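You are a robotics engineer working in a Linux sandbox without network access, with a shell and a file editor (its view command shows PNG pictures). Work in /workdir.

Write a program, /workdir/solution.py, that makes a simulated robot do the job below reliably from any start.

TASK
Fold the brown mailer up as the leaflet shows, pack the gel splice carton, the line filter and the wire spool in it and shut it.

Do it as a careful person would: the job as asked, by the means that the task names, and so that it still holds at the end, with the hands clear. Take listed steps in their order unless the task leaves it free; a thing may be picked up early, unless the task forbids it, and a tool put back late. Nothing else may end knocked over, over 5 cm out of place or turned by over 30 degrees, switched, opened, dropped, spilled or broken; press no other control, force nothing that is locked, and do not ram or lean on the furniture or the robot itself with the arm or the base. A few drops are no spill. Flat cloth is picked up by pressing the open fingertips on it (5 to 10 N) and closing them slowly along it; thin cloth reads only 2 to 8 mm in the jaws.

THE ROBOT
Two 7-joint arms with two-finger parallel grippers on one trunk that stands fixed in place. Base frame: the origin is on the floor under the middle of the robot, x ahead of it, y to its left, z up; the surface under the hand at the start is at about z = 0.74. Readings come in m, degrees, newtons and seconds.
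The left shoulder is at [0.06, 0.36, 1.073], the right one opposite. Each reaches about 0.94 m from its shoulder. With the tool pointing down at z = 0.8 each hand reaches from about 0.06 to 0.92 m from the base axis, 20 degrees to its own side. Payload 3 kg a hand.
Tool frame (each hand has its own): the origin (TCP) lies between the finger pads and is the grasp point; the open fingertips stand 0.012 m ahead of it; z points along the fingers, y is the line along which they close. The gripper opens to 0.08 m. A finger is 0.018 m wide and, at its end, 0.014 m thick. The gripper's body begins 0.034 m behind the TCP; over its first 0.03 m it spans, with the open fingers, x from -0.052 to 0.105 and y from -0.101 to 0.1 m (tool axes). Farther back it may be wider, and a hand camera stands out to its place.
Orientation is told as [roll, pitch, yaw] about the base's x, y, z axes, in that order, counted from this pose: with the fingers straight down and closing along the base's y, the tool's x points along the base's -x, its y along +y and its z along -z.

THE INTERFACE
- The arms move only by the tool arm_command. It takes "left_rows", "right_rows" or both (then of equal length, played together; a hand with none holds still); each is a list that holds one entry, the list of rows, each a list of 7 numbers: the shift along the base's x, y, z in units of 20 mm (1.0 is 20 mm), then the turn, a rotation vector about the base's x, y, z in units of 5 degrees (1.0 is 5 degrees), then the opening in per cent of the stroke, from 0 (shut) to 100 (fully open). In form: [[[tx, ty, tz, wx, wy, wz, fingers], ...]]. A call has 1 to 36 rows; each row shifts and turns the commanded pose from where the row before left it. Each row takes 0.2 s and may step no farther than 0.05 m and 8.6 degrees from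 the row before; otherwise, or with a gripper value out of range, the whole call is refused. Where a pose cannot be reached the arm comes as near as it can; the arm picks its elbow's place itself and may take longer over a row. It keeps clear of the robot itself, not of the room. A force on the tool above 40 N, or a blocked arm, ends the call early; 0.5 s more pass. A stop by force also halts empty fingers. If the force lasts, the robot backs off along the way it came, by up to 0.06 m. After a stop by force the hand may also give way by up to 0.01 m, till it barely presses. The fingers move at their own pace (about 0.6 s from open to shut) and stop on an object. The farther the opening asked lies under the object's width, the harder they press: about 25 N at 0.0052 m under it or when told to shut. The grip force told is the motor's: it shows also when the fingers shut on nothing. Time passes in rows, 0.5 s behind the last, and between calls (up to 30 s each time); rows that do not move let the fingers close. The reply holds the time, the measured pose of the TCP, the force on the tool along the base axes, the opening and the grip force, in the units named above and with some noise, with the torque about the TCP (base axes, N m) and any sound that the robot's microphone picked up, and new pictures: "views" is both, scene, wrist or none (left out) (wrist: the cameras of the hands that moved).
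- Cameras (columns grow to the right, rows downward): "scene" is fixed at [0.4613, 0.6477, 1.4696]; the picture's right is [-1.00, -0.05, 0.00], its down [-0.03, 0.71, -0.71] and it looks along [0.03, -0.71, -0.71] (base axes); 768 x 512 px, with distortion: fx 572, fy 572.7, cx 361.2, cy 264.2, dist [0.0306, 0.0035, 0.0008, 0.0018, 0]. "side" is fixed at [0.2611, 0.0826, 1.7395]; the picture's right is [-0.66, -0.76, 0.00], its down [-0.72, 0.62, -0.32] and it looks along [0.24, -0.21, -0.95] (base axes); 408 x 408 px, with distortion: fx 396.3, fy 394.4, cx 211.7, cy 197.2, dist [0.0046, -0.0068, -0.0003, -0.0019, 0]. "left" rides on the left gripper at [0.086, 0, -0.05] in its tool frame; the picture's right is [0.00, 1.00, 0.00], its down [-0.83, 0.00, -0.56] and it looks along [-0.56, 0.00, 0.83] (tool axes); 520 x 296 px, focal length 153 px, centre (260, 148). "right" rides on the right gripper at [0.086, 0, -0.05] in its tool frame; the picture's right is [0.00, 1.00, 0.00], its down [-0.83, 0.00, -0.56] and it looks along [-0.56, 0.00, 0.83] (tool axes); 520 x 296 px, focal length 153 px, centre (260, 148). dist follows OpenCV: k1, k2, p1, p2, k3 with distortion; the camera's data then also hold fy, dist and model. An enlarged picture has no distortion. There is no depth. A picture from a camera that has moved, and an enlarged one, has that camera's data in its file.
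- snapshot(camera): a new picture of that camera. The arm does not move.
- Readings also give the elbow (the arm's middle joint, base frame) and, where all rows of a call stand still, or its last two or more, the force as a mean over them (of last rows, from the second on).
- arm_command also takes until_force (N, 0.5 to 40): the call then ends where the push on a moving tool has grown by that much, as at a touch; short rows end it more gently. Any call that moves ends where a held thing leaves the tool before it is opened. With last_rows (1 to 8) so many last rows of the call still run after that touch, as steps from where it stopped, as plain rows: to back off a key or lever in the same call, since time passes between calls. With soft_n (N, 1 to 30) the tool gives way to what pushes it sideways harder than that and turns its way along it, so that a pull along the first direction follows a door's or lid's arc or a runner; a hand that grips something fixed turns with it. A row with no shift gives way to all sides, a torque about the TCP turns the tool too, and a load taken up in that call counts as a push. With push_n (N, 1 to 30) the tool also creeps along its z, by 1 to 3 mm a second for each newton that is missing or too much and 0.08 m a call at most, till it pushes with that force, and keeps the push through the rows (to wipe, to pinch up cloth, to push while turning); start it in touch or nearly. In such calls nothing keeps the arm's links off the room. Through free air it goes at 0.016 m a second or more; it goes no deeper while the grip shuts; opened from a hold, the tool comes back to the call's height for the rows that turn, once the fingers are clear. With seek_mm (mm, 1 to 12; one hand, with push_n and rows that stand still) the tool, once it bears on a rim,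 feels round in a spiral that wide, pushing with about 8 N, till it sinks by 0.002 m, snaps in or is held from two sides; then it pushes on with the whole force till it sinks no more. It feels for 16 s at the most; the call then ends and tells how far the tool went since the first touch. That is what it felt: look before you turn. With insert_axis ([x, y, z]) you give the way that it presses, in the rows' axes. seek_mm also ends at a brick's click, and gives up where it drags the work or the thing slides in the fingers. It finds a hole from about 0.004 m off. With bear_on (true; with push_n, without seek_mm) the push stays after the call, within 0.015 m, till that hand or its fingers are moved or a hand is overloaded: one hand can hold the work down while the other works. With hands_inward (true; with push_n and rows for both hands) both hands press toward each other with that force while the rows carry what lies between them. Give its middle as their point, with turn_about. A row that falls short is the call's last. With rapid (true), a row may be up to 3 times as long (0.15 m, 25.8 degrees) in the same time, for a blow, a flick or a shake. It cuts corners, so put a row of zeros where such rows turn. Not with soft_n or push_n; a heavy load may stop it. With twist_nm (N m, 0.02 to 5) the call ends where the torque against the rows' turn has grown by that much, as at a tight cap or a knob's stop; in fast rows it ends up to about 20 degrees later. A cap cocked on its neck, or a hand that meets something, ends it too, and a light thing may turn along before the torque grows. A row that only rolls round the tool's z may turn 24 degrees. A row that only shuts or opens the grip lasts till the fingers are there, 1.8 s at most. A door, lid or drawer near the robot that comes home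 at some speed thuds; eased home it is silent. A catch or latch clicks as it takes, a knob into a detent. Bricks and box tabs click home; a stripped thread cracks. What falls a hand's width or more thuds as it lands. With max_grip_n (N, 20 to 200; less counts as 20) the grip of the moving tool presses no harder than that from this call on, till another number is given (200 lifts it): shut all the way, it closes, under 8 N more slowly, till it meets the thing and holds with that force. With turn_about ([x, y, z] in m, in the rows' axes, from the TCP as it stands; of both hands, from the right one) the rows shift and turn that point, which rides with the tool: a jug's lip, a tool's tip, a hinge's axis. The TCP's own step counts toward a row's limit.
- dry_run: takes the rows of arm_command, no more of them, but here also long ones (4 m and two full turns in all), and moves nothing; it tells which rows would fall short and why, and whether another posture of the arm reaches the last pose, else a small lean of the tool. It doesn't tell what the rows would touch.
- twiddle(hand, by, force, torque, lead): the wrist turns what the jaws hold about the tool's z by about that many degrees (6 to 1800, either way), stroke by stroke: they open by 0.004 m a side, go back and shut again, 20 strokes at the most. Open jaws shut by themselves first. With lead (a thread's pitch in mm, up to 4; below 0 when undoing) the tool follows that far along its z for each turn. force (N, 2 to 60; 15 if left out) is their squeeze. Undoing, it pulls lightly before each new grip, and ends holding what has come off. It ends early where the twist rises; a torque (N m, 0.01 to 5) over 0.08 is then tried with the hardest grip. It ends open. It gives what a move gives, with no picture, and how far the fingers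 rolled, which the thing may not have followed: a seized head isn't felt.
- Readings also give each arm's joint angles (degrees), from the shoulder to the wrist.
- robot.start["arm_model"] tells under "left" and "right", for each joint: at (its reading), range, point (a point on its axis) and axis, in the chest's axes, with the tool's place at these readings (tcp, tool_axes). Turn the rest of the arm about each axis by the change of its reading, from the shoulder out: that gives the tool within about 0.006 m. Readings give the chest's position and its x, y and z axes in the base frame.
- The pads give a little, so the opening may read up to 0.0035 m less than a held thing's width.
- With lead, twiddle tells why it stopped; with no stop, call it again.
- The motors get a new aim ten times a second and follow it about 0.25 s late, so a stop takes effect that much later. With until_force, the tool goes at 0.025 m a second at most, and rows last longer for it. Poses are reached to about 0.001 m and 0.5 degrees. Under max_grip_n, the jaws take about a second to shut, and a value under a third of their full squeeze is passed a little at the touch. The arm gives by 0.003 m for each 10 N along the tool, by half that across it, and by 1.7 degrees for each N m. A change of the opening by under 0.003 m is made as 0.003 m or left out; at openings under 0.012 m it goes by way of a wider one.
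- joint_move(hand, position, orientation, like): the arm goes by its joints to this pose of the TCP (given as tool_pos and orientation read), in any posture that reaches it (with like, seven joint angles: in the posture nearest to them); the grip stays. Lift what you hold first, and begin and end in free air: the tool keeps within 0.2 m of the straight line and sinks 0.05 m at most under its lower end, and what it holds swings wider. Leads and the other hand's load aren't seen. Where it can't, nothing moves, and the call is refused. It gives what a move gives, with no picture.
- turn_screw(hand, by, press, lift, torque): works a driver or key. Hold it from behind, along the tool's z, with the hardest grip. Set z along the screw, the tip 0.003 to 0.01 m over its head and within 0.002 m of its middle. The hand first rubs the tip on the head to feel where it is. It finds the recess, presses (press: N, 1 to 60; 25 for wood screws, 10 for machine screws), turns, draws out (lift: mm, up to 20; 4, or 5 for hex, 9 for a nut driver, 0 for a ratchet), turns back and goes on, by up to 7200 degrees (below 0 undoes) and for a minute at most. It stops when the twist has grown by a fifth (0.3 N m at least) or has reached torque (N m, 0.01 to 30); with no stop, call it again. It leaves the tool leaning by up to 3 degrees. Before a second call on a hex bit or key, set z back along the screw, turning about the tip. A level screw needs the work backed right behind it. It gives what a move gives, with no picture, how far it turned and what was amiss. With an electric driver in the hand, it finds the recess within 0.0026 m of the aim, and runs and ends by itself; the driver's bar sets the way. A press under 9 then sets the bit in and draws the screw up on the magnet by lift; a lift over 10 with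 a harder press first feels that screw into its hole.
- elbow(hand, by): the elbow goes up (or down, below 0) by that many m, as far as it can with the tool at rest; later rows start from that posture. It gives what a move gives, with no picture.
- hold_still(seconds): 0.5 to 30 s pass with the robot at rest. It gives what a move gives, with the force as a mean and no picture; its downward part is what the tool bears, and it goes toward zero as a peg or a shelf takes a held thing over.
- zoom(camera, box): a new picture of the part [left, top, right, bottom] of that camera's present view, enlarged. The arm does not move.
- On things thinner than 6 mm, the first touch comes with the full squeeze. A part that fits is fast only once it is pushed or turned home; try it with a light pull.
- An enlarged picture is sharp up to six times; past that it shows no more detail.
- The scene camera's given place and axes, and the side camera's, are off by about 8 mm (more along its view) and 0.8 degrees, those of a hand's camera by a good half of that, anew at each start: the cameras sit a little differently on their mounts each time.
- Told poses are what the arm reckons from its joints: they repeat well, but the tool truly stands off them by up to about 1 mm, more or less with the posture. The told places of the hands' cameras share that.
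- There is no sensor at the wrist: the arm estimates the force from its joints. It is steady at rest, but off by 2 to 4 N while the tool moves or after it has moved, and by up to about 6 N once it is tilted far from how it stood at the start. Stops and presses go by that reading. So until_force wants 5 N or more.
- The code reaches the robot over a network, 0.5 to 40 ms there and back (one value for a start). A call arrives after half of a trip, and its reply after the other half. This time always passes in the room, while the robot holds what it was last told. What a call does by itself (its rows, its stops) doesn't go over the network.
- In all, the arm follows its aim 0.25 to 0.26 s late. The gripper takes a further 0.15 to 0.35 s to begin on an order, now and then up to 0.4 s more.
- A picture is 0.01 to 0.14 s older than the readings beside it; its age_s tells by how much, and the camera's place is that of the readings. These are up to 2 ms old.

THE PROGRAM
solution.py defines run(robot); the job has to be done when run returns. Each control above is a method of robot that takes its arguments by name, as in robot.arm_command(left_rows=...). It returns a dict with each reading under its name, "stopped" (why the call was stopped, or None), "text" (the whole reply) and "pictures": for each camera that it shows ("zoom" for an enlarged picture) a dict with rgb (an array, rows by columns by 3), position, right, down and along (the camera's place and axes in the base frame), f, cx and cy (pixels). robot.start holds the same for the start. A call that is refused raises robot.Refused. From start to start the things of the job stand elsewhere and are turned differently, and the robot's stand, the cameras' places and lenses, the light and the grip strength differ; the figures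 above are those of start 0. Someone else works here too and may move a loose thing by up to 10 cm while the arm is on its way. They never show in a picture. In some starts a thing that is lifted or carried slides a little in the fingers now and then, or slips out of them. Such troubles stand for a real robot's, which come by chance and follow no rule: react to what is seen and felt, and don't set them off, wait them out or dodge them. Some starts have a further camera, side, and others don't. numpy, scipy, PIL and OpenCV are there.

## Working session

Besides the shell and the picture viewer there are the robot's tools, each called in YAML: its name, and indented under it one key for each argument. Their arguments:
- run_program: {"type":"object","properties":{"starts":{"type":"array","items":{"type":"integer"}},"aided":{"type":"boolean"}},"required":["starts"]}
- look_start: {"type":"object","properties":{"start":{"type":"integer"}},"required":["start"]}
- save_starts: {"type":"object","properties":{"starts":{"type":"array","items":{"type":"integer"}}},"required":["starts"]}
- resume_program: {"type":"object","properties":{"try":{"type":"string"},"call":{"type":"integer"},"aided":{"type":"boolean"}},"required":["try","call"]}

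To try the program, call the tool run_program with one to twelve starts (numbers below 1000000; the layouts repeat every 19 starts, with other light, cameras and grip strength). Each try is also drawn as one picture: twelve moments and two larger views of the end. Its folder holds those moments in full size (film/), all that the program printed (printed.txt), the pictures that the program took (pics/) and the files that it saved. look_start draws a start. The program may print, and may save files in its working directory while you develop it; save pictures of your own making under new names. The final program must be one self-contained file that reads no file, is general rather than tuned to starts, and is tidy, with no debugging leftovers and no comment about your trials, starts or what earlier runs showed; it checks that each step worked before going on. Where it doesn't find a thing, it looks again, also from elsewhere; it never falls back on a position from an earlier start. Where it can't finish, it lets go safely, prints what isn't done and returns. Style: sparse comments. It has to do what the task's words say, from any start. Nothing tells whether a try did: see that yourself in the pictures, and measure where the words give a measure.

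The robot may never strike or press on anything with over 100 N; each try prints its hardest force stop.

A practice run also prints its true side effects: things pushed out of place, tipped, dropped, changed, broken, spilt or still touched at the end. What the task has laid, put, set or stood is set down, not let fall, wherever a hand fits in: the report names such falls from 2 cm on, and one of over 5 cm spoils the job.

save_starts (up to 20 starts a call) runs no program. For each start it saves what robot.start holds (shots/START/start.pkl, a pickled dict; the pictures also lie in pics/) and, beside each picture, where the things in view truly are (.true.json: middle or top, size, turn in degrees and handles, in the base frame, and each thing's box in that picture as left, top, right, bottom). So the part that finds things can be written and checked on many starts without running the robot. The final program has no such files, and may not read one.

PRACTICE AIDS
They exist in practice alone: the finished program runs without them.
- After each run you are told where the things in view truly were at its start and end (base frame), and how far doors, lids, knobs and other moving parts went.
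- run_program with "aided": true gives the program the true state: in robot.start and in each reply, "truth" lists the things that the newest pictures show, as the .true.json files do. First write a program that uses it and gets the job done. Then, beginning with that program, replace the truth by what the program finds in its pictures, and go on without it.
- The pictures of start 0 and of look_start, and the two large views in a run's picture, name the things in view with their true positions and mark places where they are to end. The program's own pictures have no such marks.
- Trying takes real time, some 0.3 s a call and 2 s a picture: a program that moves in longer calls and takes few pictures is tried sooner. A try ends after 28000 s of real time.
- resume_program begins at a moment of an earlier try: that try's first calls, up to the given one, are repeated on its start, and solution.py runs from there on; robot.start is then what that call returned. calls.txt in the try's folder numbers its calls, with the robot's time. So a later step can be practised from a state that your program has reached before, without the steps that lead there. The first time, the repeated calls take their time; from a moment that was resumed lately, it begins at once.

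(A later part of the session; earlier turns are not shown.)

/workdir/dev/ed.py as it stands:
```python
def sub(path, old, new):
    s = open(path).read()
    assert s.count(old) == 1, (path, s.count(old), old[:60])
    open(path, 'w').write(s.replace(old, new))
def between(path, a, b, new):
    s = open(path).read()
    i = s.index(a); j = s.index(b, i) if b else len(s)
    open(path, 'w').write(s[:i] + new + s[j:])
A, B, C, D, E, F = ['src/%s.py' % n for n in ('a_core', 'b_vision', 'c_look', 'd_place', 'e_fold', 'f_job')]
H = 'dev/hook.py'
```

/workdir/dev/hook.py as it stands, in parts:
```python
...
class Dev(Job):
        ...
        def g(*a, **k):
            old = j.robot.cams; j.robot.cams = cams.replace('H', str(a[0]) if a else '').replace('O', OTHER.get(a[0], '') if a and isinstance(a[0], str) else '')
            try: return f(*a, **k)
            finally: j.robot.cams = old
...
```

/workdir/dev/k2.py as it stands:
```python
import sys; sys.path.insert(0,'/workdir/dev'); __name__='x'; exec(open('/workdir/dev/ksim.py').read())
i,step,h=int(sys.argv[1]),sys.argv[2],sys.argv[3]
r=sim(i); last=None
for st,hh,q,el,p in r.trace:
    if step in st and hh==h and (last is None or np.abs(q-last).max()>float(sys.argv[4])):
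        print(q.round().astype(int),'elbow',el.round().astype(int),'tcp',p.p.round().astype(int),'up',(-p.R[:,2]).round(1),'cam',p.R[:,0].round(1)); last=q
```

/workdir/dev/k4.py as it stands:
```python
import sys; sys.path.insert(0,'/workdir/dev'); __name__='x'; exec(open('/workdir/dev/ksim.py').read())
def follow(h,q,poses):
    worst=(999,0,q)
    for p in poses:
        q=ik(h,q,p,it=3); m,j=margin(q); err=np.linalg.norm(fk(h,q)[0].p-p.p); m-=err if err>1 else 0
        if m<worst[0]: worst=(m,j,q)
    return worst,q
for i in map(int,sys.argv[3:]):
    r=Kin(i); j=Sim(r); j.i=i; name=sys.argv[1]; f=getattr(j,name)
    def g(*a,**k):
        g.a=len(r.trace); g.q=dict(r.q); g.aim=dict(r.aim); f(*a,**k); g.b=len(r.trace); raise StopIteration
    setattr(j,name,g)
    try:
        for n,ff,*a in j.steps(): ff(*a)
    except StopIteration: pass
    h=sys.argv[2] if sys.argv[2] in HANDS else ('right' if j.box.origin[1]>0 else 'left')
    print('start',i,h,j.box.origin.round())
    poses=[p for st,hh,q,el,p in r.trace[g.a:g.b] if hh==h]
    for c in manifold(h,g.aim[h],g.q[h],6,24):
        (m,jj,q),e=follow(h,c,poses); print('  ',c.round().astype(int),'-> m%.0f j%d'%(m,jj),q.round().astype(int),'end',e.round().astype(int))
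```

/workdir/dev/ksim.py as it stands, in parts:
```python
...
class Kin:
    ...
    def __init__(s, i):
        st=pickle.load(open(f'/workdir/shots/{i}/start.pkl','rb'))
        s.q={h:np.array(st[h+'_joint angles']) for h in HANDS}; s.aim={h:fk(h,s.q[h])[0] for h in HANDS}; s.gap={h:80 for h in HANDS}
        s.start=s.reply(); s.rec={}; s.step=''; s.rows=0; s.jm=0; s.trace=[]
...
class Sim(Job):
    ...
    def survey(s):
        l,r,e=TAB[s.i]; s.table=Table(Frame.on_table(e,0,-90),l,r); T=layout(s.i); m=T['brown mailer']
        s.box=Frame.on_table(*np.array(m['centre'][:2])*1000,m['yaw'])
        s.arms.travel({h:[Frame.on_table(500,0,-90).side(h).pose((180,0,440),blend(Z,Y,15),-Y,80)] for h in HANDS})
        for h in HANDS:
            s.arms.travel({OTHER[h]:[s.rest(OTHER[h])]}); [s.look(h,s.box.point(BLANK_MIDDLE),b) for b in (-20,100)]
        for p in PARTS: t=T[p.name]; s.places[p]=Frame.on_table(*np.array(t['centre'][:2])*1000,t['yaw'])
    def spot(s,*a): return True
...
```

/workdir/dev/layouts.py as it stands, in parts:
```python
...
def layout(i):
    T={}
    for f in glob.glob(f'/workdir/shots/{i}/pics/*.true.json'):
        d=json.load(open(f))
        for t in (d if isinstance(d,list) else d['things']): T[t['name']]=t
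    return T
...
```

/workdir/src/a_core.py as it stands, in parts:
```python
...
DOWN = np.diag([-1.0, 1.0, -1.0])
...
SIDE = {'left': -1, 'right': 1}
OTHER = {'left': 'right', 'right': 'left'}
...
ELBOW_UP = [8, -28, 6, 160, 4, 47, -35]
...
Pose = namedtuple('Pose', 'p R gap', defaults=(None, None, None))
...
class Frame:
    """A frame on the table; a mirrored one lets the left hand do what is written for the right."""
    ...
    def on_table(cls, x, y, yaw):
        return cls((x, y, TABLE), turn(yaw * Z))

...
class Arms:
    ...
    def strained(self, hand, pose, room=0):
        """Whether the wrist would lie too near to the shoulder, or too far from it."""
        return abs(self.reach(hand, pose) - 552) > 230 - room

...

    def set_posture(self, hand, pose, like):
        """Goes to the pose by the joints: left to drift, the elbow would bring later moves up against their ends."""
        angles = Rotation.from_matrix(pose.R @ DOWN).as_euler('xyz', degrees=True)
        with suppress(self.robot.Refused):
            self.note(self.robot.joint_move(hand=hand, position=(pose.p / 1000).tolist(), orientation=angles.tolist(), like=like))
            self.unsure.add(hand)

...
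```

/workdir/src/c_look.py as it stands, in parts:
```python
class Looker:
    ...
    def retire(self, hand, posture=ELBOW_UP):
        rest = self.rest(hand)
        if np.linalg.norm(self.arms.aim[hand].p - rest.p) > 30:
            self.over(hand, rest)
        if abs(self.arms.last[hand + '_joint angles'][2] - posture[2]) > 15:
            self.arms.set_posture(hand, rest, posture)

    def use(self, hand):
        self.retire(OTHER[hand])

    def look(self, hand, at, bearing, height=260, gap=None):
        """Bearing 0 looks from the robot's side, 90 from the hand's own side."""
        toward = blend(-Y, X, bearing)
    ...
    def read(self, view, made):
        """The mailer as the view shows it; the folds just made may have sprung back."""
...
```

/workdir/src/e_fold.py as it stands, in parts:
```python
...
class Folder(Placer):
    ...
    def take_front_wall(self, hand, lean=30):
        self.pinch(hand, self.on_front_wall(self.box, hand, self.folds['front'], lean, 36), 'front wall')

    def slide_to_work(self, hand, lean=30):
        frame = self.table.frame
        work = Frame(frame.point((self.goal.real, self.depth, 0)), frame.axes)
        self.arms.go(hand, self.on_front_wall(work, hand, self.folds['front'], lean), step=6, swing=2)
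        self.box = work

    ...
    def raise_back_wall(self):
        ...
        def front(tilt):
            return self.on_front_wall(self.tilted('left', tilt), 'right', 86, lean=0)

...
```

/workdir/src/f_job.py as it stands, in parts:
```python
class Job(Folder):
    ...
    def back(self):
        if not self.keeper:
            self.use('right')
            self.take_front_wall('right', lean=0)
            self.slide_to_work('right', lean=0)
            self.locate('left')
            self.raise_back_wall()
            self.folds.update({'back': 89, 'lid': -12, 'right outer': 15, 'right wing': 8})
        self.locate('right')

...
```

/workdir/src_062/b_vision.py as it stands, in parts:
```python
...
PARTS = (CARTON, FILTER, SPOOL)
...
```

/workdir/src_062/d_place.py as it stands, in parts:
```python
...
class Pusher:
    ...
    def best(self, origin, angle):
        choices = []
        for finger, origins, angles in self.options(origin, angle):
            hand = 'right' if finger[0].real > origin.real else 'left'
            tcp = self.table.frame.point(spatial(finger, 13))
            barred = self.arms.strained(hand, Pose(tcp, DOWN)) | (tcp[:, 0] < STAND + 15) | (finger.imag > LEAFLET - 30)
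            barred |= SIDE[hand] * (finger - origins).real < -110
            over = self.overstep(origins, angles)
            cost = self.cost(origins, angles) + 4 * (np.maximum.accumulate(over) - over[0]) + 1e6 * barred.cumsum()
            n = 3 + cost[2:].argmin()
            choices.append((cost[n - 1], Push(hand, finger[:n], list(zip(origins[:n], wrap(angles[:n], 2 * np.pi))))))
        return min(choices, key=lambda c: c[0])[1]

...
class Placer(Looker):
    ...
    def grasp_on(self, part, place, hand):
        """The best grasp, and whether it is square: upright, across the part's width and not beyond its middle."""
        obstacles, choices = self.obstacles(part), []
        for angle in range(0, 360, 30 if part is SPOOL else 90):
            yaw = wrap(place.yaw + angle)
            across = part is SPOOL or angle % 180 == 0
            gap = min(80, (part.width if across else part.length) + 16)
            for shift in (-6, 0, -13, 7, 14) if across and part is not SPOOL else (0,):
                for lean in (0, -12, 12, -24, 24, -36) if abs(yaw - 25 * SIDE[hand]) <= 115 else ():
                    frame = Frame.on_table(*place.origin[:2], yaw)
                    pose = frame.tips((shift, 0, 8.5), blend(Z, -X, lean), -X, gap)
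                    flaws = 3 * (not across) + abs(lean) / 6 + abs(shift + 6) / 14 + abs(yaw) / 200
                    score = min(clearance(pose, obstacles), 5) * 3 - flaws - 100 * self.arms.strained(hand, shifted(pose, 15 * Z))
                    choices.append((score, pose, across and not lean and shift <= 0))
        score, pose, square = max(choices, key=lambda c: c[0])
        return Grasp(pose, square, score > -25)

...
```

```bash
cd /workdir; python3 - <<'E'
exec(open('dev/ed.py').read())
sub(F,"self.take_front_wall('right', lean=0)","self.take_front_wall('right', lean=-12)")
sub(F,"self.slide_to_work('right', lean=0)","self.slide_to_work('right', lean=-12)")
sub(E,"'right', 86, lean=0)","'right', 86, lean=-12)")
E
python3 dev/k4.py back right 16 11 | sed -n '5,10p;19,24p'; python3 dev/k2.py 17 'front wall' right 15 | head -24;  python3 dev/k2.py 16 'front wall' right 15 | head -24
```

```text
   [ 39 -35 -28 163 -20  50 -17] -> m19 j6 [-13  24  52 162  10 -14 -65] end [ 75 -18 -34 140 -12  56 -41]
   [ 25 -32 -14 164 -10  48 -25] -> m19 j6 [ -8  22  41 162 -15 -14 -44] end [ 51 -15 -11 140  -4  55 -48]
   [ 12 -31   1 164   1  47 -33] -> m18 j6 [  0  21  29 160 -36 -15 -26] end [ 25 -16  14 140   5  55 -54]
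   [ -2 -32  16 164  11  48 -41] -> m15 j6 [ 16  20  10 155 -62 -18  -1] end [ -5 -21  42 140  16  57 -63]
   [-15 -35  30 163  22  51 -49] -> m21 j4 [ -9 -34  25 163  18  49 -45] end [  4 -18  35 140  13  56 -60]
   [-27 -41  44 162  33  55 -57] -> m4 j3 [-105  -15  160  149   91   11 -121] end [ -7 -22  45 140  18  57 -64]
   [ 39 -40 -38 164 -29  53 -19] -> m18 j4 [-31  27  67 165  30 -15 -89] end [ 80 -28 -44 144 -22  59 -38]
   [ 26 -35 -24 164 -18  50 -27] -> m14 j4 [-26  23  54 167  -4 -14 -61] end [ 62 -23 -27 145 -12  56 -46]
   [ 13 -33 -10 165  -7  48 -35] -> m16 j4 [ 18 -32  -5 166  -7  45 -34] end [ 39 -21  -4 145  -2  55 -54]
   [  0 -33   5 165   4  48 -43] -> m16 j4 [  5 -32  10 166   4  45 -42] end [ 11 -22  22 145  10  56 -64]
   [-13 -34  20 165  15  49 -51] -> m-128 j5 [  90   15  -65  109 -164  -33  109] end [  90   15  -65  109 -164  -33  109]
   [-26 -38  34 164  26  52 -60] -> m-23 j3 [-115  -11  164  156   73    6 -108] end [ -6 -26  39 145  19  58 -71]
[  7  -3  26 134   2  49 -61] elbow [ 110 -317 1393] tcp [474 -86 995] up [0. 0. 1.] cam [ 0.1 -1.  -0. ]
[  6  -5  26 138   3  46 -42] elbow [ 102 -320 1394] tcp [ 468 -108  982] up [0. 0. 1.] cam [-0.3 -1.  -0. ]
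[  4  -7  26 142   4  44 -24] elbow [  95 -321 1395] tcp [ 461 -131  968] up [0. 0. 1.] cam [-0.6 -0.8 -0. ]
[  2  -8  26 146   5  41  -6] elbow [  90 -323 1396] tcp [ 455 -153  954] up [ 0. -0.  1.] cam [-0.9 -0.5 -0. ]
[ -1  -9  27 149   6  38  12] elbow [  86 -323 1397] tcp [ 448 -176  940] up [ 0. -0.  1.] cam [-1.  -0.1 -0. ]
[ -4  -9  27 153   7  36  30] elbow [  84 -323 1397] tcp [ 442 -198  926] up [ 0. -0.  1.] cam [-1.   0.2 -0. ]
[ -7  -9  28 156   8  33  48] elbow [  84 -324 1397] tcp [ 435 -221  912] up [ 0. -0.  1.] cam [-0.8  0.6 -0. ]
[-10  -9  29 158   9  30  66] elbow [  87 -324 1397] tcp [ 429 -243  899] up [-0. -0.  1.] cam [-0.6  0.8 -0. ]
[-14  -9  30 161  10  27  84] elbow [  92 -325 1396] tcp [ 422 -266  885] up [-0. -0.  1.] cam [-0.2  1.  -0. ]
[-19  -2  32 162   3  19 101] elbow [ 132 -339 1391] tcp [ 418 -281  848] up [-0. -0.  1.] cam [-0.  1. -0.]
[-14  13  19 159 -28   9 119] elbow [ 211 -368 1363] tcp [ 418 -281  789] up [-0. -0.  1.] cam [-0.  1. -0.]
[  3  19   4 158 -23   4 119] elbow [ 239 -346 1346] tcp [ 418 -281  761] up [-0. -0.  1.] cam [-0.  1. -0.]
[-10  14  16 157 -21  11 101] elbow [ 215 -364 1361] tcp [ 438 -288  791] up [-0. -0.  1.] cam [-0.3  1.  -0. ]
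[-16  17  20 151 -25  14  79] elbow [ 228 -380 1352] tcp [ 469 -297  791] up [-0. -0.  1.] cam [-0.6  0.8 -0. ]
[-23  21  24 146 -29  17  58] elbow [ 241 -399 1342] tcp [ 499 -307  791] up [ 0. -0.  1.] cam [-0.9  0.5 -0. ]
[-28  25  28 140 -33  21  36] elbow [ 253 -418 1330] tcp [ 530 -317  791] up [ 0. -0.  1.] cam [-1.   0.1 -0. ]
[-41  12  44 141 -17  31  17] elbow [ 192 -399 1369] tcp [ 540 -320  876] up [ 0. -0.  1.] cam [-1. -0. -0.]
[-37  -4  58 147   5  35  16] elbow [ 121 -318 1391] tcp [ 480 -207  917] up [ 0. -0.  1.] cam [-1. -0. -0.]
[-23 -17  65 142  22  47  26] elbow [  34 -267 1385] tcp [399 -55 972] up [ 0. -0.  1.] cam [-1. -0. -0.]
[-20 -22  69 142  28  50  41] elbow [  -1 -257 1377] tcp [357 -17 979] up [ 0. -0.  1.] cam [-1.   0.2 -0. ]
[-21 -29  66 158  41  42  59] elbow [ -29 -245 1365] tcp [ 349 -127  917] up [-0. -0.  1.] cam [-0.7  0.8 -0. ]
[-37 -19  78 166  46  27  72] elbow [  38 -243 1377] tcp [ 344 -200  848] up [0. 0. 1.] cam [-0.3  1.  -0. ]
[-61  -9 101 167  38  15  77] elbow [  99 -263 1382] tcp [ 344 -200  821] up [-0. -0.  1.] cam [-0.3  1.  -0. ]
[-114  -11  154  165   42    7   73] elbow [ 147 -252 1369] tcp [ 344 -200  789] up [-0. -0.  1.] cam [-0.3  1.  -0. ]
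[ 10   6  38 125  -4  51 -42] elbow [ 146 -294 1381] tcp [430  39 995] up [0. 0. 1.] cam [ 0. -1.  0.]
[ 10   3  36 130  -2  47 -23] elbow [ 134 -298 1385] tcp [426  13 979] up [0. 0. 1.] cam [-0.3 -0.9  0. ]
[  9   1  35 135  -1  44  -4] elbow [ 125 -302 1388] tcp [423 -13 964] up [0. 0. 1.] cam [-0.7 -0.7  0. ]
[  8  -1  34 139   1  41  16] elbow [ 117 -306 1390] tcp [419 -39 948] up [ 0. -0.  1.] cam [-0.9 -0.4  0. ]
[  7  -2  33 144   2  38  35] elbow [ 112 -309 1391] tcp [416 -65 933] up [ 0. -0.  1.] cam [-1.  -0.1  0. ]
[  5  -3  32 148   3  35  55] elbow [ 109 -311 1392] tcp [412 -91 917] up [ 0. -0.  1.] cam [-0.9  0.3  0. ]
[  3  -3  32 151   3  32  74] elbow [ 108 -313 1393] tcp [ 409 -117  901] up [ 0. -0.  1.] cam [-0.7  0.7  0. ]
[  1  -3  32 155   4  28  94] elbow [ 111 -316 1393] tcp [ 405 -143  886] up [-0. -0.  1.] cam [-0.4  0.9  0. ]
[ -2   3  31 157  -4  21 112] elbow [ 148 -320 1385] tcp [ 403 -160  848] up [-0. -0.  1.] cam [-0.2  1.   0. ]
[  8  16  17 154 -23  12 119] elbow [ 216 -314 1356] tcp [ 403 -160  788] up [-0. -0.  1.] cam [-0.2  1.   0. ]
[ 13  15  10 153 -13  12 102] elbow [ 214 -308 1356] tcp [ 424 -176  790] up [-0. -0.  1.] cam [-0.4  0.9  0. ]
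[  5  17  14 150 -17  14  81] elbow [ 229 -326 1351] tcp [ 455 -199  790] up [ 0. -0.  1.] cam [-0.7  0.7  0. ]
[ -3  20  17 145 -21  17  59] elbow [ 243 -346 1343] tcp [ 486 -223  790] up [ 0. -0.  1.] cam [-0.9  0.4  0. ]
[-11  23  21 141 -24  19  38] elbow [ 256 -367 1335] tcp [ 518 -246  790] up [ 0. -0.  1.] cam [-1.   0.1  0. ]
[-22  10  34 141 -11  31  21] elbow [ 192 -364 1372] tcp [ 528 -254  876] up [ 0. -0.  1.] cam [-1.  0.  0.]
[-23  -3  41 149   3  34   1] elbow [ 123 -328 1392] tcp [ 478 -224  911] up [ 0. -0.  1.] cam [-1.  -0.3  0. ]
[-15 -17  41 154  17  40 -18] elbow [  44 -299 1394] tcp [ 427 -194  945] up [ 0. -0.  1.] cam [-0.9 -0.5  0. ]
[ 16 -24  17 157   9  46 -20] elbow [  -1 -352 1394] tcp [ 377 -164  980] up [-0. -0.  1.] cam [-0.7 -0.7  0. ]
[ 10 -13  22 150   7  42   1] elbow [  61 -329 1398] tcp [ 420 -142  959] up [-0. -0.  1.] cam [-0.9 -0.4  0. ]
[  7  -5  24 145   3  40  17] elbow [ 102 -321 1395] tcp [ 449 -127  945] up [-0. -0.  1.] cam [-1.  -0.2  0. ]
[  6   2  25 139  -1  39  33] elbow [ 143 -317 1386] tcp [ 477 -111  931] up [-0. -0.  1.] cam [-1.  0.  0.]
[  7   9  24 133  -6  39  50] elbow [ 179 -313 1373] tcp [506 -96 917] up [-0. -0.  1.] cam [-1.   0.3  0. ]
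[  9  15  21 127  -9  39  65] elbow [ 211 -305 1357] tcp [534 -81 903] up [-0. -0.  1.] cam [-0.9  0.5  0. ]
[ 14  24  17 117 -10  41  86] elbow [ 250 -288 1329] tcp [577 -59 882] up [-0. -0.  1.] cam [-0.7  0.7  0. ]
```

```bash
cd /workdir; python3 - <<'E'
exec(open('dev/ed.py').read())
sub(D,"if abs(yaw - 25 * SIDE[hand]) <= 115 else ()","if abs(yaw - 45 * SIDE[hand]) <= 110 else ()")
sub(D,"abs(shift + 6) / 14 + abs(yaw) / 200","abs(shift + 6) / 14 + abs(yaw - 40 * SIDE[hand]) / 200")
s=open('dev/ksim.py').read()
s=s.replace("st=pickle.load(open(f'/workdir/shots/{i}/start.pkl','rb'))","st=pickle.load(open(f'/workdir/shots/{i%19}/start.pkl','rb'))")
s=s.replace("TAB[s.i]","TAB[s.i%19]").replace("layout(s.i)","layout(s.i%19)")
s=s.replace("s.places[p]=Frame.on_table(*np.array(t['centre'][:2])*1000,t['yaw'])","g=np.random.default_rng([s.i,PARTS.index(p)]); d=g.uniform(-60,60,3)*(s.i>18); c=np.array(t['centre'][:2])*1000+d[:2]; s.places[p]=Frame.on_table(max(c[0],e+40),c[1],t['yaw']+3*d[2])")
open('dev/ksim.py','w').write(s)
E
python3 dev/ksim.py 6 $(seq 0 75) 2>&1 | cut -c1-230
```

```text
('raise the front wall', 'right') 17:j1=-81 71:j1=-6 53:j7=-5 [ 164   -5 -164  174  -30    0   42] place_blank/push/push/travel
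rows [2060, 1969, 2469, 2355, 1911, 2100, 2398, 2173, 1978, 1975, 2122, 1992, 2291, 1947, 2080, 2050, 2080, 2088, 2027, 2113, 2030, 2495, 2310, 1899, 2049, 2407, 2172, 1979, 1981, 2121, 1991, 2312, 2009, 2201, 2063, 2061, 2068, 19
```

```bash
cd /workdir; python3 - <<'E'
exec(open('dev/ed.py').read())
sub(C,'''        if abs(self.arms.last[hand + '_joint angles'][2] - posture[2]) > 15:
''','''        if self.arms.drift(hand, posture) > 15:
''')
sub(C,'''        self.retire(OTHER[hand])
''','''        self.retire(OTHER[hand])
        if self.arms.drift(hand, ELBOW_UP) > 50:
            self.retire(hand)
''')
sub(A,"    def set_posture(",'''    def drift(self, hand, posture):
        return abs(self.last[hand + '_joint angles'][2] - posture[2])

    def set_posture(''')
E
python3 dev/ksim.py 8 $(seq 0 75) 2>&1 | cut -c1-230 | grep -v ^rows
```

```text
('raise the front wall', 'right') 17:j1=-81 53:j7=-5 [ 164   -5 -164  174  -30    0   42] place_blank/push/push/travel
('raise the front wall', 'left') 6:j4=7 25:j4=7 44:j4=7 63:j4=7 [ 23   9   2 170 -21   1  47] place_blank/push/push/go
```

```bash
cd /workdir; python3 dev/k2.py 17 'front wall' right 18 | sed -n 18,42p
```

```text
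[ 44  39 -30 114  33  35  -8] elbow [ 272 -212 1272] tcp [ 640 -220  791] up [ 0. -0.  1.] cam [-1. -0. -0.]
[ 61  19 -41 126  19  41   7] elbow [ 186 -242 1350] tcp [ 578 -167  904] up [ 0. -0.  1.] cam [-1. -0. -0.]
[ 77   4 -44 135   5  42  30] elbow [ 135 -292 1384] tcp [484 -87 945] up [ 0. -0.  1.] cam [-1. -0. -0.]
[ 85  -5 -38 137  -5  47  50] elbow [ 114 -330 1394] tcp [390  -7 986] up [ 0. -0.  1.] cam [-1. -0. -0.]
[ 78  11 -42 136  13  36  25] elbow [ 140 -254 1371] tcp [475 -74 902] up [ 0. -0.  1.] cam [-1. -0. -0.]
[ 64  25 -36 129  28  33   6] elbow [ 191 -208 1331] tcp [ 544 -131  843] up [ 0. -0.  1.] cam [-1. -0. -0.]
[ 54  28 -23 143  45  15 -10] elbow [ 212 -204 1316] tcp [ 462 -189  753] up [ 0. -0.  1.] cam [-1. -0. -0.]
[ 79  11 -43 153  22  20  15] elbow [ 139 -253 1371] tcp [ 415 -148  831] up [ 0. -0.  1.] cam [-1. -0. -0.]
[ 92  -1 -55 153  -2  27  39] elbow [ 126 -315 1390] tcp [ 388 -104  879] up [ 0. -0.  1.] cam [-1. -0. -0.]
[ 95 -13 -47 148 -14  41  59] elbow [ 122 -370 1394] tcp [348 -37 952] up [ 0. -0.  1.] cam [-1. -0. -0.]
[ 84  -9 -66 167 -25  20  43] elbow [ 133 -386 1390] tcp [ 358 -217  843] up [0. 0. 1.] cam [-1.  0.  0.]
[ 164   -5 -164  174  -30    0   42] elbow [ 167 -367 1382] tcp [ 363 -245  783] up [ 0. -0.  1.] cam [-1. -0. -0.]
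[ 164  -15 -160  162  -56    6   62] elbow [ 219 -377 1358] tcp [ 363 -245  774] up [ 0. -0.  1.] cam [-1. -0. -0.]
[ 164  -22 -160  157  -75    8   77] elbow [ 250 -385 1338] tcp [ 363 -245  753] up [ 0. -0.  1.] cam [-1. -0. -0.]
[ 150  -11 -129  163  -41   13   61] elbow [ 190 -361 1373] tcp [ 353 -180  807] up [ 0. -0.  1.] cam [-1. -0. -0.]
[ 136   -6 -106  163  -20   16   50] elbow [ 154 -340 1385] tcp [ 350 -153  831] up [ 0. -0.  1.] cam [-1. -0. -0.]
[110  -8 -76 161 -21  22  54] elbow [ 143 -355 1389] tcp [ 346 -126  855] up [ 0. -0.  1.] cam [-1. -0. -0.]
[110 -16 -60 147 -20  43  66] elbow [ 142 -378 1389] tcp [333 -20 952] up [ 0. -0.  1.] cam [-1. -0. -0.]
[ 97 -37 -56 152 -37  57  49] elbow [ 146 -504 1353] tcp [ 349 -104  991] up [ 0. -0.  1.] cam [-0.9 -0.3 -0. ]
[ 83 -52 -58 159 -47  65  28] elbow [ 101 -588 1303] tcp [ 366 -207  984] up [ 0. -0.  1.] cam [-0.8 -0.6 -0. ]
[  9 -33   7 165   5  48 -34] elbow [ -41 -366 1383] tcp [ 377 -276  980] up [-0. -0.  1.] cam [-0.7 -0.7  0. ]
[-31 -46  49 162  40  59 -60] elbow [ -70 -208 1331] tcp [ 377 -277  980] up [-0. -0.  1.] cam [-0.7 -0.7  0. ]
[-22 -50  65 164  53  56 -34] elbow [-116 -209 1303] tcp [ 333 -183  937] up [-0.  0.  1.] cam [-0.9 -0.5 -0. ]
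[-17 -51  83 161  68  49  -8] elbow [-146 -212 1279] tcp [289 -90 894] up [-0.1  0.   1. ] cam [-1.  -0.3 -0.1]
[-20 -56  99 150  75  46  19] elbow [-165 -193 1241] tcp [246   4 850] up [-0.2  0.   1. ] cam [-1.   0.  -0.2]
```

```bash
cd /workdir; python3 - <<'E'
exec(open('dev/ed.py').read())
sub(D,"self.arms.strained(hand, Pose(tcp, DOWN))","self.arms.strained(hand, Pose(tcp, DOWN), 18)")
E
python3 dev/ksim.py 8 $(seq 0 75) 2>&1 | cut -c1-330 
```

```text
('raise the front wall', 'right') 17:j1=-81 53:j7=-5 [ 164   -5 -164  174  -30    0   42] place_blank/push/push/travel
rows [2060, 1969, 2561, 2354, 2015, 2100, 2438, 2173, 1978, 1975, 2122, 1992, 2253, 1947, 2079, 2100, 2080, 2088, 2027, 2113, 2030, 2588, 2309, 2003, 2049, 2447, 2172, 1979, 1981, 2121, 1991, 2274, 2009, 2200, 2113, 2061, 2068, 1975, 1998, 1955, 2565, 2382, 2011, 2039, 2444, 2189, 1907, 2025, 2125, 2072, 2226, 2006, 2193, 2104, 
```

```bash
cd /workdir; sed -i 's/drift(hand, ELBOW_UP) > 50/drift(hand, ELBOW_UP) > 40/' src/c_look.py; python3 dev/ksim.py 8 $(seq 0 56) 2>&1 | cut -c1-330; TRACE="{'seat':'H'}" dev/mk 0 11
```

```text
('raise the front wall', 'right') 53:j7=-5 [ 12  18   8 161 -62   3 119] front/place_blank/take/go
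rows [2060, 1969, 2561, 2366, 2015, 2100, 2438, 2173, 1978, 1975, 2122, 1992, 2253, 1947, 2079, 2100, 2080, 2100, 2027, 2113, 2030, 2588, 2309, 2003, 2049, 2447, 2172, 1979, 1981, 2121, 1991, 2274, 2009, 2200, 2113, 2061, 2068, 1975, 1998, 1955, 2565, 2382, 2011, 2039, 2444, 2189, 1907, 2031, 2125, 2072, 2226, 2006, 2193, 2104, 
undefined exp run
```

run_program:
  starts: [16,11,10,3]
  aided: true

```text
start 16: the program ran to its end; ended at 274 s after 161 calls; force stops 0; side effects: none; picture: runs/063_start16/film.png
truly, at the start (base frame, m): brown mailer middle [0.371, 0.151, 0.741], turned -97.0 degrees; gel splice carton middle [0.404, -0.166, 0.748], turned 101.0 degrees; brown mailer inside top [0.375, 0.151, 0.743], turned -97.0 degrees; line filter middle [0.595, -0.056, 0.749], turned 125.0 degrees; wire spool middle [0.582, 0.331, 0.748], turned -114.0 degrees; brown mailer left inner wall middle [0.396, 0.344, 0.741], turned to -0.0 degrees (shut 90.0, open 0.0); splice tray middle [0.585, 0.575, 0.745], turned -1.0 degrees; brown mailer left back ear middle [0.468, 0.247, 0.741], turned to 0.0 degrees (shut 90.0, open 0.0); brown mailer left wall top middle [0.391, 0.309, 0.741], turned to -0.0 degrees (shut 90.0, open 0.0); brown mailer left lid wing middle [0.551, 0.23, 0.741], turned to 0.0 degrees (shut 90.0, open 0.0); brown mailer left outer wall middle [0.387, 0.272, 0.741], turned to -0.0 degrees (shut 90.0, open 0.0); splice tray middle [0.585, 0.66, 0.745], turned 2.0 degrees; brown mailer right lid wing middle [0.524, 0.029, 0.741], turned to 0.0 degrees (shut 90.0, open 0.0); tray lid middle [0.76, 0.575, 0.752], turned 0.0 degrees; brown mailer left front ear middle [0.302, 0.269, 0.741], turned to -0.0 degrees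 (shut 90.0, open 0.0); brown mailer lid middle [0.538, 0.129, 0.741], turned to -0.0 degrees (shut 90.0, open 0.0)
truly, at the end (base frame, m): brown mailer middle [0.339, 0.034, 0.742], turned -93.0 degrees; gel splice carton middle [0.538, -0.256, 0.748], turned 0.0 degrees; brown mailer inside top [0.343, 0.034, 0.743], turned -93.0 degrees; line filter middle [0.656, -0.185, 0.749], turned -1.0 degrees; wire spool middle [0.582, 0.331, 0.748], turned -114.0 degrees; brown mailer left inner wall middle [0.348, 0.228, 0.742], turned to -0.0 degrees (shut 90.0, open 0.0); brown mailer right inner wall middle [0.33, -0.161, 0.742], turned to -0.0 degrees (shut 90.0, open 0.0); brown mailer left wall top middle [0.347, 0.193, 0.742], turned to -0.0 degrees (shut 90.0, open 0.0); brown mailer right wall top middle [0.332, -0.125, 0.742], turned to -0.0 degrees (shut 90.0, open 0.0); brown mailer left outer wall middle [0.345, 0.156, 0.742], turned to 0.0 degrees (shut 90.0, open 0.0); brown mailer right outer wall middle [0.334, -0.088, 0.742], turned to 0.0 degrees (shut 90.0, open 0.0); brown mailer right back ear middle [0.418, -0.078, 0.742], turned to 0.0 degrees (shut 90.0, open 0.0); brown mailer left back ear middle [0.428, 0.138, 0.742], turned to 0.1 degrees (shut 90.0, open 0.0); brown mailer left front ear middle [0.261, 0.145, 0.742], turned to 0.0 degrees (shut 90.0, open 0.0); brown mailer right lid wing middle [0.502, -0.075, 0.742], turned to 0.0 degrees (shut 90.0, open 0.0); brown mailer right front ear middle [0.251, -0.07, 0.742], turned to 0.0 degrees (shut 90.0, open 0.0)
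truly, parts that move: brown mailer left inner wall turns from 90 (shut) to 0 (open) degrees: -0 at the start, -0 to -0 on the way, -0 at the end; brown mailer left back ear turns from 90 (shut) to 0 (open) degrees: 0 at the start, 0 to 0.1 on the way, 0.1 at the end; brown mailer left wall top turns from 90 (shut) to 0 (open) degrees: -0 at the start, -0 to -0 on the way, -0 at the end; brown mailer left lid wing turns from 90 (shut) to 0 (open) degrees: 0 at the start, 0 to 0 on the way, 0 at the end; brown mailer left outer wall turns from 90 (shut) to 0 (open) degrees: -0 at the start, -0 to -0 on the way, 0 at the end; brown mailer right lid wing turns from 90 (shut) to 0 (open) degrees: 0 at the start, 0 to 0 on the way, 0 at the end; brown mailer left front ear turns from 90 (shut) to 0 (open) degrees: -0 at the start, -0 to -0 on the way, 0 at the end; brown mailer lid turns from 90 (shut) to 0 (open) degrees: -0 at the start, -0 to -0 on the way, -0 at the end
raise the front wall: a pose is out of reach
raise the front wall: a pose is out of reach
raise the front wall: a pose is out of reach
raise the front wall: a pose is out of reach
TROUBLE 161 Trouble('failed: raise the front wall') []

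start 11: the program ran to its end; ended at 215 s after 111 calls; force stops 0; side effects: none; picture: runs/063_start11/film.png
truly, at the start (base frame, m): brown mailer middle [0.38, -0.103, 0.741], turned -72.0 degrees; gel splice carton middle [0.611, -0.259, 0.748], turned -18.0 degrees; brown mailer inside top [0.384, -0.102, 0.743], turned -72.0 degrees; line filter middle [0.416, -0.4, 0.749], turned -45.0 degrees; wire spool middle [0.492, 0.223, 0.748], turned 154.0 degrees; brown mailer left back ear middle [0.426, 0.025, 0.741], turned to 0.0 degrees (shut 90.0, open 0.0); brown mailer left wall top middle [0.331, 0.048, 0.741], turned to -0.0 degrees (shut 90.0, open 0.0); brown mailer left outer wall middle [0.342, 0.013, 0.741], turned to -0.0 degrees (shut 90.0, open 0.0); brown mailer left inner wall middle [0.32, 0.082, 0.741], turned to -0.0 degrees (shut 90.0, open 0.0); brown mailer left lid wing middle [0.509, 0.045, 0.741], turned to 0.0 degrees (shut 90.0, open 0.0); brown mailer right inner wall middle [0.44, -0.289, 0.741], turned to -0.0 degrees (shut 90.0, open 0.0); brown mailer back wall middle [0.461, -0.077, 0.741], turned to -0.0 degrees (shut 90.0, open 0.0); brown mailer left front ear middle [0.267, -0.027, 0.741], turned to -0.0 degrees (shut 90.0, open 0.0); brown mailer right wall top middle [0.429, -0.255, 0.741], turned to -0.0 degrees (shut 90.0, open 0.0); brown mailer lid middle [0.54, -0.052, 0.741], turned to -0.0 degrees (shut 90.0, open 0.0); brown mailer right outer wall middle [0.417, -0.22, 0.741], turned to -0.0 degrees (shut 90.0, open 0.0)
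truly, at the end (base frame, m): brown mailer middle [0.338, -0.006, 0.742], turned -89.0 degrees; gel splice carton middle [0.611, -0.259, 0.748], turned -18.0 degrees; brown mailer inside top [0.342, -0.006, 0.743], turned -89.0 degrees; line filter middle [0.416, -0.4, 0.749], turned -45.0 degrees; wire spool middle [0.492, 0.223, 0.748], turned 154.0 degrees; brown mailer right inner wall middle [0.341, -0.2, 0.742], turned to -0.0 degrees (shut 90.0, open 0.0); brown mailer left inner wall middle [0.336, 0.189, 0.742], turned to -0.0 degrees (shut 90.0, open 0.0); brown mailer right wall top middle [0.341, -0.164, 0.742], turned to -0.0 degrees (shut 90.0, open 0.0); brown mailer left wall top middle [0.336, 0.153, 0.742], turned to -0.0 degrees (shut 90.0, open 0.0); brown mailer right outer wall middle [0.34, -0.128, 0.742], turned to 0.0 degrees (shut 90.0, open 0.0); brown mailer left outer wall middle [0.337, 0.116, 0.742], turned to 0.0 degrees (shut 90.0, open 0.0); brown mailer right back ear middle [0.423, -0.112, 0.742], turned to 0.1 degrees (shut 90.0, open 0.0); brown mailer left back ear middle [0.421, 0.103, 0.742], turned to 0.0 degrees (shut 90.0, open 0.0); brown mailer right front ear middle [0.256, -0.114, 0.742], turned to 0.0 degrees (shut 90.0, open 0.0); brown mailer left front ear middle [0.253, 0.101, 0.742], turned to 0.0 degrees (shut 90.0, open 0.0); splice tray middle [0.585, 0.425, 0.745], turned -1.0 degrees
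truly, parts that move: brown mailer left back ear turns from 90 (shut) to 0 (open) degrees: 0 at the start, 0 to 0 on the way, 0 at the end; brown mailer left wall top turns from 90 (shut) to 0 (open) degrees: -0 at the start, -0 to -0 on the way, -0 at the end; brown mailer left outer wall turns from 90 (shut) to 0 (open) degrees: -0 at the start, -0 to -0 on the way, 0 at the end; brown mailer left inner wall turns from 90 (shut) to 0 (open) degrees: -0 at the start, -0 to -0 on the way, -0 at the end; brown mailer left lid wing turns from 90 (shut) to 0 (open) degrees: 0 at the start, 0 to 0 on the way, 0 at the end; brown mailer right inner wall turns from 90 (shut) to 0 (open) degrees: -0 at the start, -0 to -0 on the way, -0 at the end; brown mailer back wall turns from 90 (shut) to 0 (open) degrees: -0 at the start, -0 to -0 on the way, 0 at the end; brown mailer left front ear turns from 90 (shut) to 0 (open) degrees: -0 at the start, -0 to -0 on the way, 0 at the end
raise the front wall: a pose is out of reach
raise the front wall: a pose is out of reach
raise the front wall: a pose is out of reach
raise the front wall: a pose is out of reach
TROUBLE 111 Trouble('failed: raise the front wall') []

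start 10: the program ran to its end; ended at 268 s after 157 calls; force stops 0; side effects: none; picture: runs/063_start10/film.png
truly, at the start (base frame, m): brown mailer middle [0.421, 0.092, 0.741], turned -62.0 degrees; gel splice carton middle [0.367, -0.145, 0.748], turned 25.0 degrees; brown mailer inside top [0.424, 0.094, 0.743], turned -62.0 degrees; line filter middle [0.559, -0.144, 0.749], turned 36.0 degrees; wire spool middle [0.703, 0.313, 0.748], turned 7.0 degrees; brown mailer left lid wing middle [0.521, 0.261, 0.741], turned to 0.0 degrees (shut 90.0, open 0.0); brown mailer right inner wall middle [0.513, -0.079, 0.741], turned to -0.0 degrees (shut 90.0, open 0.0); brown mailer left back ear middle [0.444, 0.227, 0.741], turned to 0.0 degrees (shut 90.0, open 0.0); brown mailer tuck flap middle [0.64, 0.209, 0.741], turned to -0.0 degrees (shut 90.0, open 0.0); brown mailer lid middle [0.569, 0.172, 0.741], turned to -0.0 degrees (shut 90.0, open 0.0); brown mailer right wall top middle [0.496, -0.048, 0.741], turned to -0.0 degrees (shut 90.0, open 0.0); brown mailer back wall middle [0.496, 0.132, 0.741], turned to -0.0 degrees (shut 90.0, open 0.0); brown mailer left wall top middle [0.346, 0.232, 0.741], turned to -0.0 degrees (shut 90.0, open 0.0); brown mailer left inner wall middle [0.329, 0.264, 0.741], turned to -0.0 degrees (shut 90.0, open 0.0); brown mailer right outer wall middle [0.478, -0.015, 0.741], turned to -0.0 degrees (shut 90.0, open 0.0); brown mailer left outer wall middle [0.363, 0.2, 0.741], turned to -0.0 degrees (shut 90.0, open 0.0)
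truly, at the end (base frame, m): brown mailer middle [0.386, 0.032, 0.742], turned -91.0 degrees; gel splice carton middle [0.597, -0.267, 0.748], turned 0.0 degrees; brown mailer inside top [0.39, 0.032, 0.743], turned -91.0 degrees; line filter middle [0.698, -0.187, 0.749], turned 0.0 degrees; wire spool middle [0.703, 0.313, 0.748], turned 7.0 degrees; brown mailer left inner wall middle [0.388, 0.226, 0.742], turned to -0.0 degrees (shut 90.0, open 0.0); brown mailer right inner wall middle [0.384, -0.163, 0.742], turned to -0.0 degrees (shut 90.0, open 0.0); brown mailer left wall top middle [0.388, 0.19, 0.742], turned to -0.0 degrees (shut 90.0, open 0.0); brown mailer right wall top middle [0.385, -0.127, 0.742], turned to -0.0 degrees (shut 90.0, open 0.0); brown mailer left outer wall middle [0.388, 0.154, 0.742], turned to 0.0 degrees (shut 90.0, open 0.0); brown mailer right outer wall middle [0.385, -0.09, 0.742], turned to 0.0 degrees (shut 90.0, open 0.0); brown mailer left front ear middle [0.304, 0.14, 0.742], turned to 0.0 degrees (shut 90.0, open 0.0); brown mailer right front ear middle [0.302, -0.075, 0.742], turned to 0.0 degrees (shut 90.0, open 0.0); brown mailer left back ear middle [0.471, 0.138, 0.742], turned to 0.1 degrees (shut 90.0, open 0.0); brown mailer right back ear middle [0.469, -0.077, 0.742], turned to 0.0 degrees (shut 90.0, open 0.0); brown mailer left lid wing middle [0.555, 0.131, 0.742], turned to 0.0 degrees (shut 90.0, open 0.0)
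truly, parts that move: brown mailer left lid wing turns from 90 (shut) to 0 (open) degrees: 0 at the start, 0 to 0 on the way, 0 at the end; brown mailer right inner wall turns from 90 (shut) to 0 (open) degrees: -0 at the start, -0 to -0 on the way, -0 at the end; brown mailer left back ear turns from 90 (shut) to 0 (open) degrees: 0 at the start, 0 to 0.1 on the way, 0.1 at the end; brown mailer tuck flap turns from 90 (shut) to 0 (open) degrees: -0 at the start, -0 to -0 on the way, -0 at the end; brown mailer lid turns from 90 (shut) to 0 (open) degrees: -0 at the start, -0 to -0 on the way, -0 at the end; brown mailer right wall top turns from 90 (shut) to 0 (open) degrees: -0 at the start, -0 to -0 on the way, -0 at the end; brown mailer back wall turns from 90 (shut) to 0 (open) degrees: -0 at the start, -0 to 0.1 on the way, 0 at the end; brown mailer left wall top turns from 90 (shut) to 0 (open) degrees: -0 at the start, -0 to -0 on the way, -0 at the end
raise the front wall: a pose is out of reach
raise the front wall: a pose is out of reach
raise the front wall: a pose is out of reach
raise the front wall: a pose is out of reach
TROUBLE 157 Trouble('failed: raise the front wall') []

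start 3: the program ran to its end; ended at 324 s after 168 calls; force stops 0; side effects: none; picture: runs/063_start3/film.png
truly, at the start (base frame, m): brown mailer middle [0.496, -0.047, 0.741], turned 129.0 degrees; gel splice carton middle [0.542, -0.302, 0.748], turned -42.0 degrees; brown mailer inside top [0.493, -0.05, 0.743], turned 129.0 degrees; line filter middle [0.393, -0.323, 0.749], turned 117.0 degrees; wire spool middle [0.645, 0.257, 0.748], turned -103.0 degrees; brown mailer right front ear middle [0.493, 0.089, 0.741], turned to -0.0 degrees (shut 90.0, open 0.0); brown mailer left lid wing middle [0.429, -0.232, 0.741], turned to 0.0 degrees (shut 90.0, open 0.0); brown mailer right outer wall middle [0.419, 0.048, 0.741], turned to -0.0 degrees (shut 90.0, open 0.0); brown mailer right wall top middle [0.396, 0.076, 0.741], turned to -0.0 degrees (shut 90.0, open 0.0); brown mailer right inner wall middle [0.373, 0.104, 0.741], turned to -0.0 degrees (shut 90.0, open 0.0); brown mailer front wall middle [0.562, 0.006, 0.741], turned to 0.0 degrees (shut 90.0, open 0.0); brown mailer left back ear middle [0.499, -0.183, 0.741], turned to 0.0 degrees (shut 90.0, open 0.0); brown mailer right back ear middle [0.363, -0.016, 0.741], turned to 0.0 degrees (shut 90.0, open 0.0); brown mailer tuck flap middle [0.303, -0.204, 0.741], turned to -0.0 degrees (shut 90.0, open 0.0); brown mailer lid middle [0.365, -0.153, 0.741], turned to -0.0 degrees (shut 90.0, open 0.0); brown mailer back wall middle [0.43, -0.101, 0.741], turned to -0.0 degrees (shut 90.0, open 0.0)
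truly, at the end (base frame, m): brown mailer middle [0.388, 0.028, 0.742], turned -90.0 degrees; gel splice carton middle [0.542, -0.302, 0.748], turned -42.0 degrees; brown mailer inside top [0.392, 0.028, 0.743], turned -90.0 degrees; line filter middle [0.393, -0.323, 0.749], turned 117.0 degrees; wire spool middle [0.665, 0.31, 0.748], turned -73.0 degrees; brown mailer right inner wall middle [0.388, -0.166, 0.742], turned to -0.0 degrees (shut 90.0, open 0.0); brown mailer left inner wall middle [0.388, 0.223, 0.742], turned to 0.0 degrees (shut 90.0, open 0.0); brown mailer right wall top middle [0.388, -0.13, 0.742], turned to 0.0 degrees (shut 90.0, open 0.0); brown mailer left wall top middle [0.388, 0.187, 0.742], turned to -0.0 degrees (shut 90.0, open 0.0); brown mailer left outer wall middle [0.388, 0.15, 0.742], turned to 0.0 degrees (shut 90.0, open 0.0); brown mailer right outer wall middle [0.388, -0.094, 0.742], turned to 0.0 degrees (shut 90.0, open 0.0); brown mailer left front ear middle [0.305, 0.136, 0.742], turned to 0.0 degrees (shut 90.0, open 0.0); brown mailer right front ear middle [0.305, -0.079, 0.742], turned to 0.0 degrees (shut 90.0, open 0.0); brown mailer right back ear middle [0.472, -0.079, 0.742], turned to 0.0 degrees (shut 90.0, open 0.0); brown mailer left back ear middle [0.472, 0.136, 0.742], turned to 0.1 degrees (shut 90.0, open 0.0); brown mailer right lid wing middle [0.556, -0.073, 0.742], turned to 0.0 degrees (shut 90.0, open 0.0)
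truly, parts that move: brown mailer right front ear turns from 90 (shut) to 0 (open) degrees: -0 at the start, -0 to -0 on the way, 0 at the end; brown mailer left lid wing turns from 90 (shut) to 0 (open) degrees: 0 at the start, 0 to 0 on the way, 0 at the end; brown mailer right outer wall turns from 90 (shut) to 0 (open) degrees: -0 at the start, -0 to -0 on the way, 0 at the end; brown mailer right wall top turns from 90 (shut) to 0 (open) degrees: -0 at the start, -0 to -0 on the way, 0 at the end; brown mailer right inner wall turns from 90 (shut) to 0 (open) degrees: -0 at the start, -0 to -0 on the way, -0 at the end; brown mailer front wall turns from 90 (shut) to 0 (open) degrees: 0 at the start, 0 to 0 on the way, 0 at the end; brown mailer left back ear turns from 90 (shut) to 0 (open) degrees: 0 at the start, 0 to 0.1 on the way, 0.1 at the end; brown mailer right back ear turns from 90 (shut) to 0 (open) degrees: 0 at the start, 0 to 0 on the way, 0 at the end
raise the front wall: a pose is out of reach
raise the front wall: a pose is out of reach
raise the front wall: a pose is out of reach
raise the front wall: a pose is out of reach
TROUBLE 168 Trouble('failed: raise the front wall') []
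```

```bash
cd /workdir; for s in 16 11 10 3; do echo == $s; grep -m3 -A1 'out of reach, ' runs/063_start$s/log.txt | cut -c1-250 | head -4; grep -m2 joint_move runs/063_start$s/log.txt; grep -A3 -B1 -m1 "'press'" runs/063_start$s/joints.txt | sed 's/\[.*move.\], //'; done; grep -n "finger(-126" solution.py
```

```text
== 16
   ! 90 right hand out of reach, approached as far as the arm can: row 6 (row 6: the arm would meet the robot's body; short by 0.005 m and 1.0 degrees)
PRINT raise the front wall: a pose is out of reach ['front:1351', 'raise_front_wall:1087', 'go:180', 'move:173']
--
   ! 111 right hand out of reach, approached as far as the arm can: row 6 (row 6: the arm would meet the robot's body; short by 0.004 m and 0.0 degrees)
joint_move 15 left [-2.9, -32.3, -15.2, 163.8, -11.0, 48.0, -53.9] [-2.8, -32.5, -15.1, 163.9, -10.9, 48.1, -53.8]
joint_move 34 left [-2.9, -32.6, -15.2, 163.8, -10.4, 48.6, -54.2] [-5.6, -32.1, -12.1, 164.0, -8.8, 47.8, -55.2]
(87, [39.4, 24.7, -2.7, 137.7, 22.9, 42.1, -166.7], [-18.7, -61.5, 116.8, 147.7, 87.1, 38.2, 27.7])
(88, [39.3, 25.2, -2.5, 137.5, 23.1, 41.7, -166.8], [-18.6, -61.5, 116.7, 147.7, 87.1, 38.2, 27.7])
(89, [39.3, 25.3, -2.4, 137.4, 22.9, 41.6, -166.6], [-18.6, -61.5, 116.7, 147.7, 87.1, 38.2, 27.7])
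(90, [39.3, 25.3, -2.4, 137.4, 22.9, 41.6, -166.6], [-42.4, -47.2, 139.5, 144.8, 77.0, 10.1, 31.5])
(91, [38.0, 20.4, -3.7, 135.0, 19.2, 48.9, -164.6], [-42.4, -47.2, 139.5, 144.9, 77.0, 10.1, 31.5])
== 11
   ! 43 left hand out of reach, approached as far as the arm can: row 6 (row 6: the arm would meet the robot's body; short by 0.004 m and 0.0 degrees)
PRINT raise the front wall: a pose is out of reach ['front:1351', 'raise_front_wall:1087', 'go:180', 'move:173']
--
   ! 63 left hand out of reach, approached as far as the arm can: row 6 (row 6: the arm would meet the robot's body; short by 0.004 m and 0.0 degrees)
joint_move 25 right [24.5, -35.3, -18.2, 165.3, -13.3, 49.5, -27.4] [7.1, -33.6, 1.2, 165.4, 1.0, 48.3, -37.9]
joint_move 35 left [25.8, -35.9, -17.5, 165.8, -13.4, 49.7, -24.4] [-33.0, -46.9, 47.0, 163.8, 38.7, 58.8, -63.8]
(40, [-12.2, -66.3, 115.3, 153.2, 95.6, 43.6, 20.6], [43.4, 25.6, -3.7, 135.9, 27.2, 42.4, -164.5])
(41, [-12.2, -66.3, 115.3, 153.2, 95.6, 43.6, 20.6], [43.2, 26.2, -3.5, 135.7, 27.3, 42.0, -164.6])
(42, [-12.2, -66.3, 115.3, 153.2, 95.6, 43.6, 20.6], [43.2, 26.3, -3.4, 135.5, 27.0, 42.1, -164.3])
(43, [-15.1, -71.6, 123.7, 149.1, 102.5, 39.2, 20.9], [43.1, 26.4, -3.4, 135.5, 27.0, 42.2, -164.2])
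(44, [-5.8, -65.6, 114.1, 155.3, 90.8, 40.3, 28.2], [43.1, 26.4, -3.4, 135.5, 27.0, 42.2, -164.2])
== 10
   ! 86 right hand out of reach, approached as far as the arm can: row 6 (row 6: the arm would meet the robot's body; short by 0.005 m and 1.0 degrees)
PRINT raise the front wall: a pose is out of reach ['front:1351', 'raise_front_wall:1087', 'go:180', 'move:173']
--
   ! 107 right hand out of reach, approached as far as the arm can: row 6 (row 6: the arm would meet the robot's body; short by 0.005 m and 1.0 degrees)
joint_move 15 left [-1.9, -29.6, -9.6, 162.2, -6.6, 47.2, -51.1] [-1.6, -29.4, -9.4, 162.1, -6.4, 47.2, -50.8]
joint_move 30 right [-1.1, -26.4, 28.4, 157.6, 16.4, 47.2, -31.4] [13.5, -24.1, 13.1, 157.6, 7.2, 46.2, -24.1]
(83, [35.3, 28.3, -2.5, 130.3, 20.5, 46.0, -165.3], [-33.6, -51.7, 122.1, 146.5, 82.7, 26.9, 18.6])
(84, [35.1, 28.8, -2.3, 130.2, 20.5, 45.6, -165.4], [-33.6, -51.7, 122.1, 146.5, 82.7, 27.0, 18.6])
(85, [35.0, 29.0, -2.1, 130.0, 20.4, 45.6, -165.3], [-33.6, -51.7, 122.1, 146.5, 82.7, 27.0, 18.6])
(86, [35.0, 29.0, -2.1, 130.0, 20.4, 45.6, -165.3], [-44.5, -52.1, 135.1, 142.3, 86.1, 15.1, 16.9])
(87, [33.8, 24.7, -3.0, 127.2, 17.4, 52.6, -163.5], [-44.6, -52.1, 135.1, 142.3, 86.3, 15.0, 16.6])
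== 3
   ! 99 right hand out of reach, approached as far as the arm can: row 6 (row 6: the arm would meet the robot's body; short by 0.005 m and 1.0 degrees)
PRINT raise the front wall: a pose is out of reach ['front:1351', 'raise_front_wall:1087', 'go:180', 'move:173']
--
   ! 118 right hand out of reach, approached as far as the arm can: row 6 (row 6: the arm would meet the robot's body; short by 0.005 m and 1.0 degrees)
joint_move 73 left [25.2, -33.9, -18.8, 164.3, -13.8, 48.8, -26.4] [5.6, -32.2, 3.0, 164.5, 2.2, 47.5, -38.4]
joint_move 91 right [20.4, -33.0, -7.7, 165.0, -4.9, 47.8, -28.1] [-28.9, -44.1, 46.3, 162.6, 36.9, 57.0, -59.1]
(96, [32.2, 28.4, 0.6, 129.9, 18.7, 45.4, -163.1], [-33.4, -52.7, 121.3, 147.1, 86.8, 28.3, 13.6])
(97, [32.1, 29.1, 0.8, 129.7, 18.8, 44.9, -163.1], [-33.4, -52.7, 121.3, 147.1, 86.8, 28.3, 13.6])
(98, [32.0, 29.2, 0.9, 129.5, 18.6, 45.0, -163.0], [-33.4, -52.7, 121.3, 147.1, 86.8, 28.3, 13.6])
(99, [32.0, 29.3, 0.9, 129.5, 18.6, 45.0, -163.0], [-44.8, -52.6, 134.8, 142.4, 91.8, 15.7, 9.9])
(100, [30.6, 24.9, 0.2, 126.7, 16.1, 52.1, -161.6], [-44.8, -52.5, 134.8, 142.4, 91.8, 15.7, 9.9])
1087:        arms.go(hand, finger(-126, -23, 20), finger(-109.5, -23, 20), step=8, swing=4)
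```

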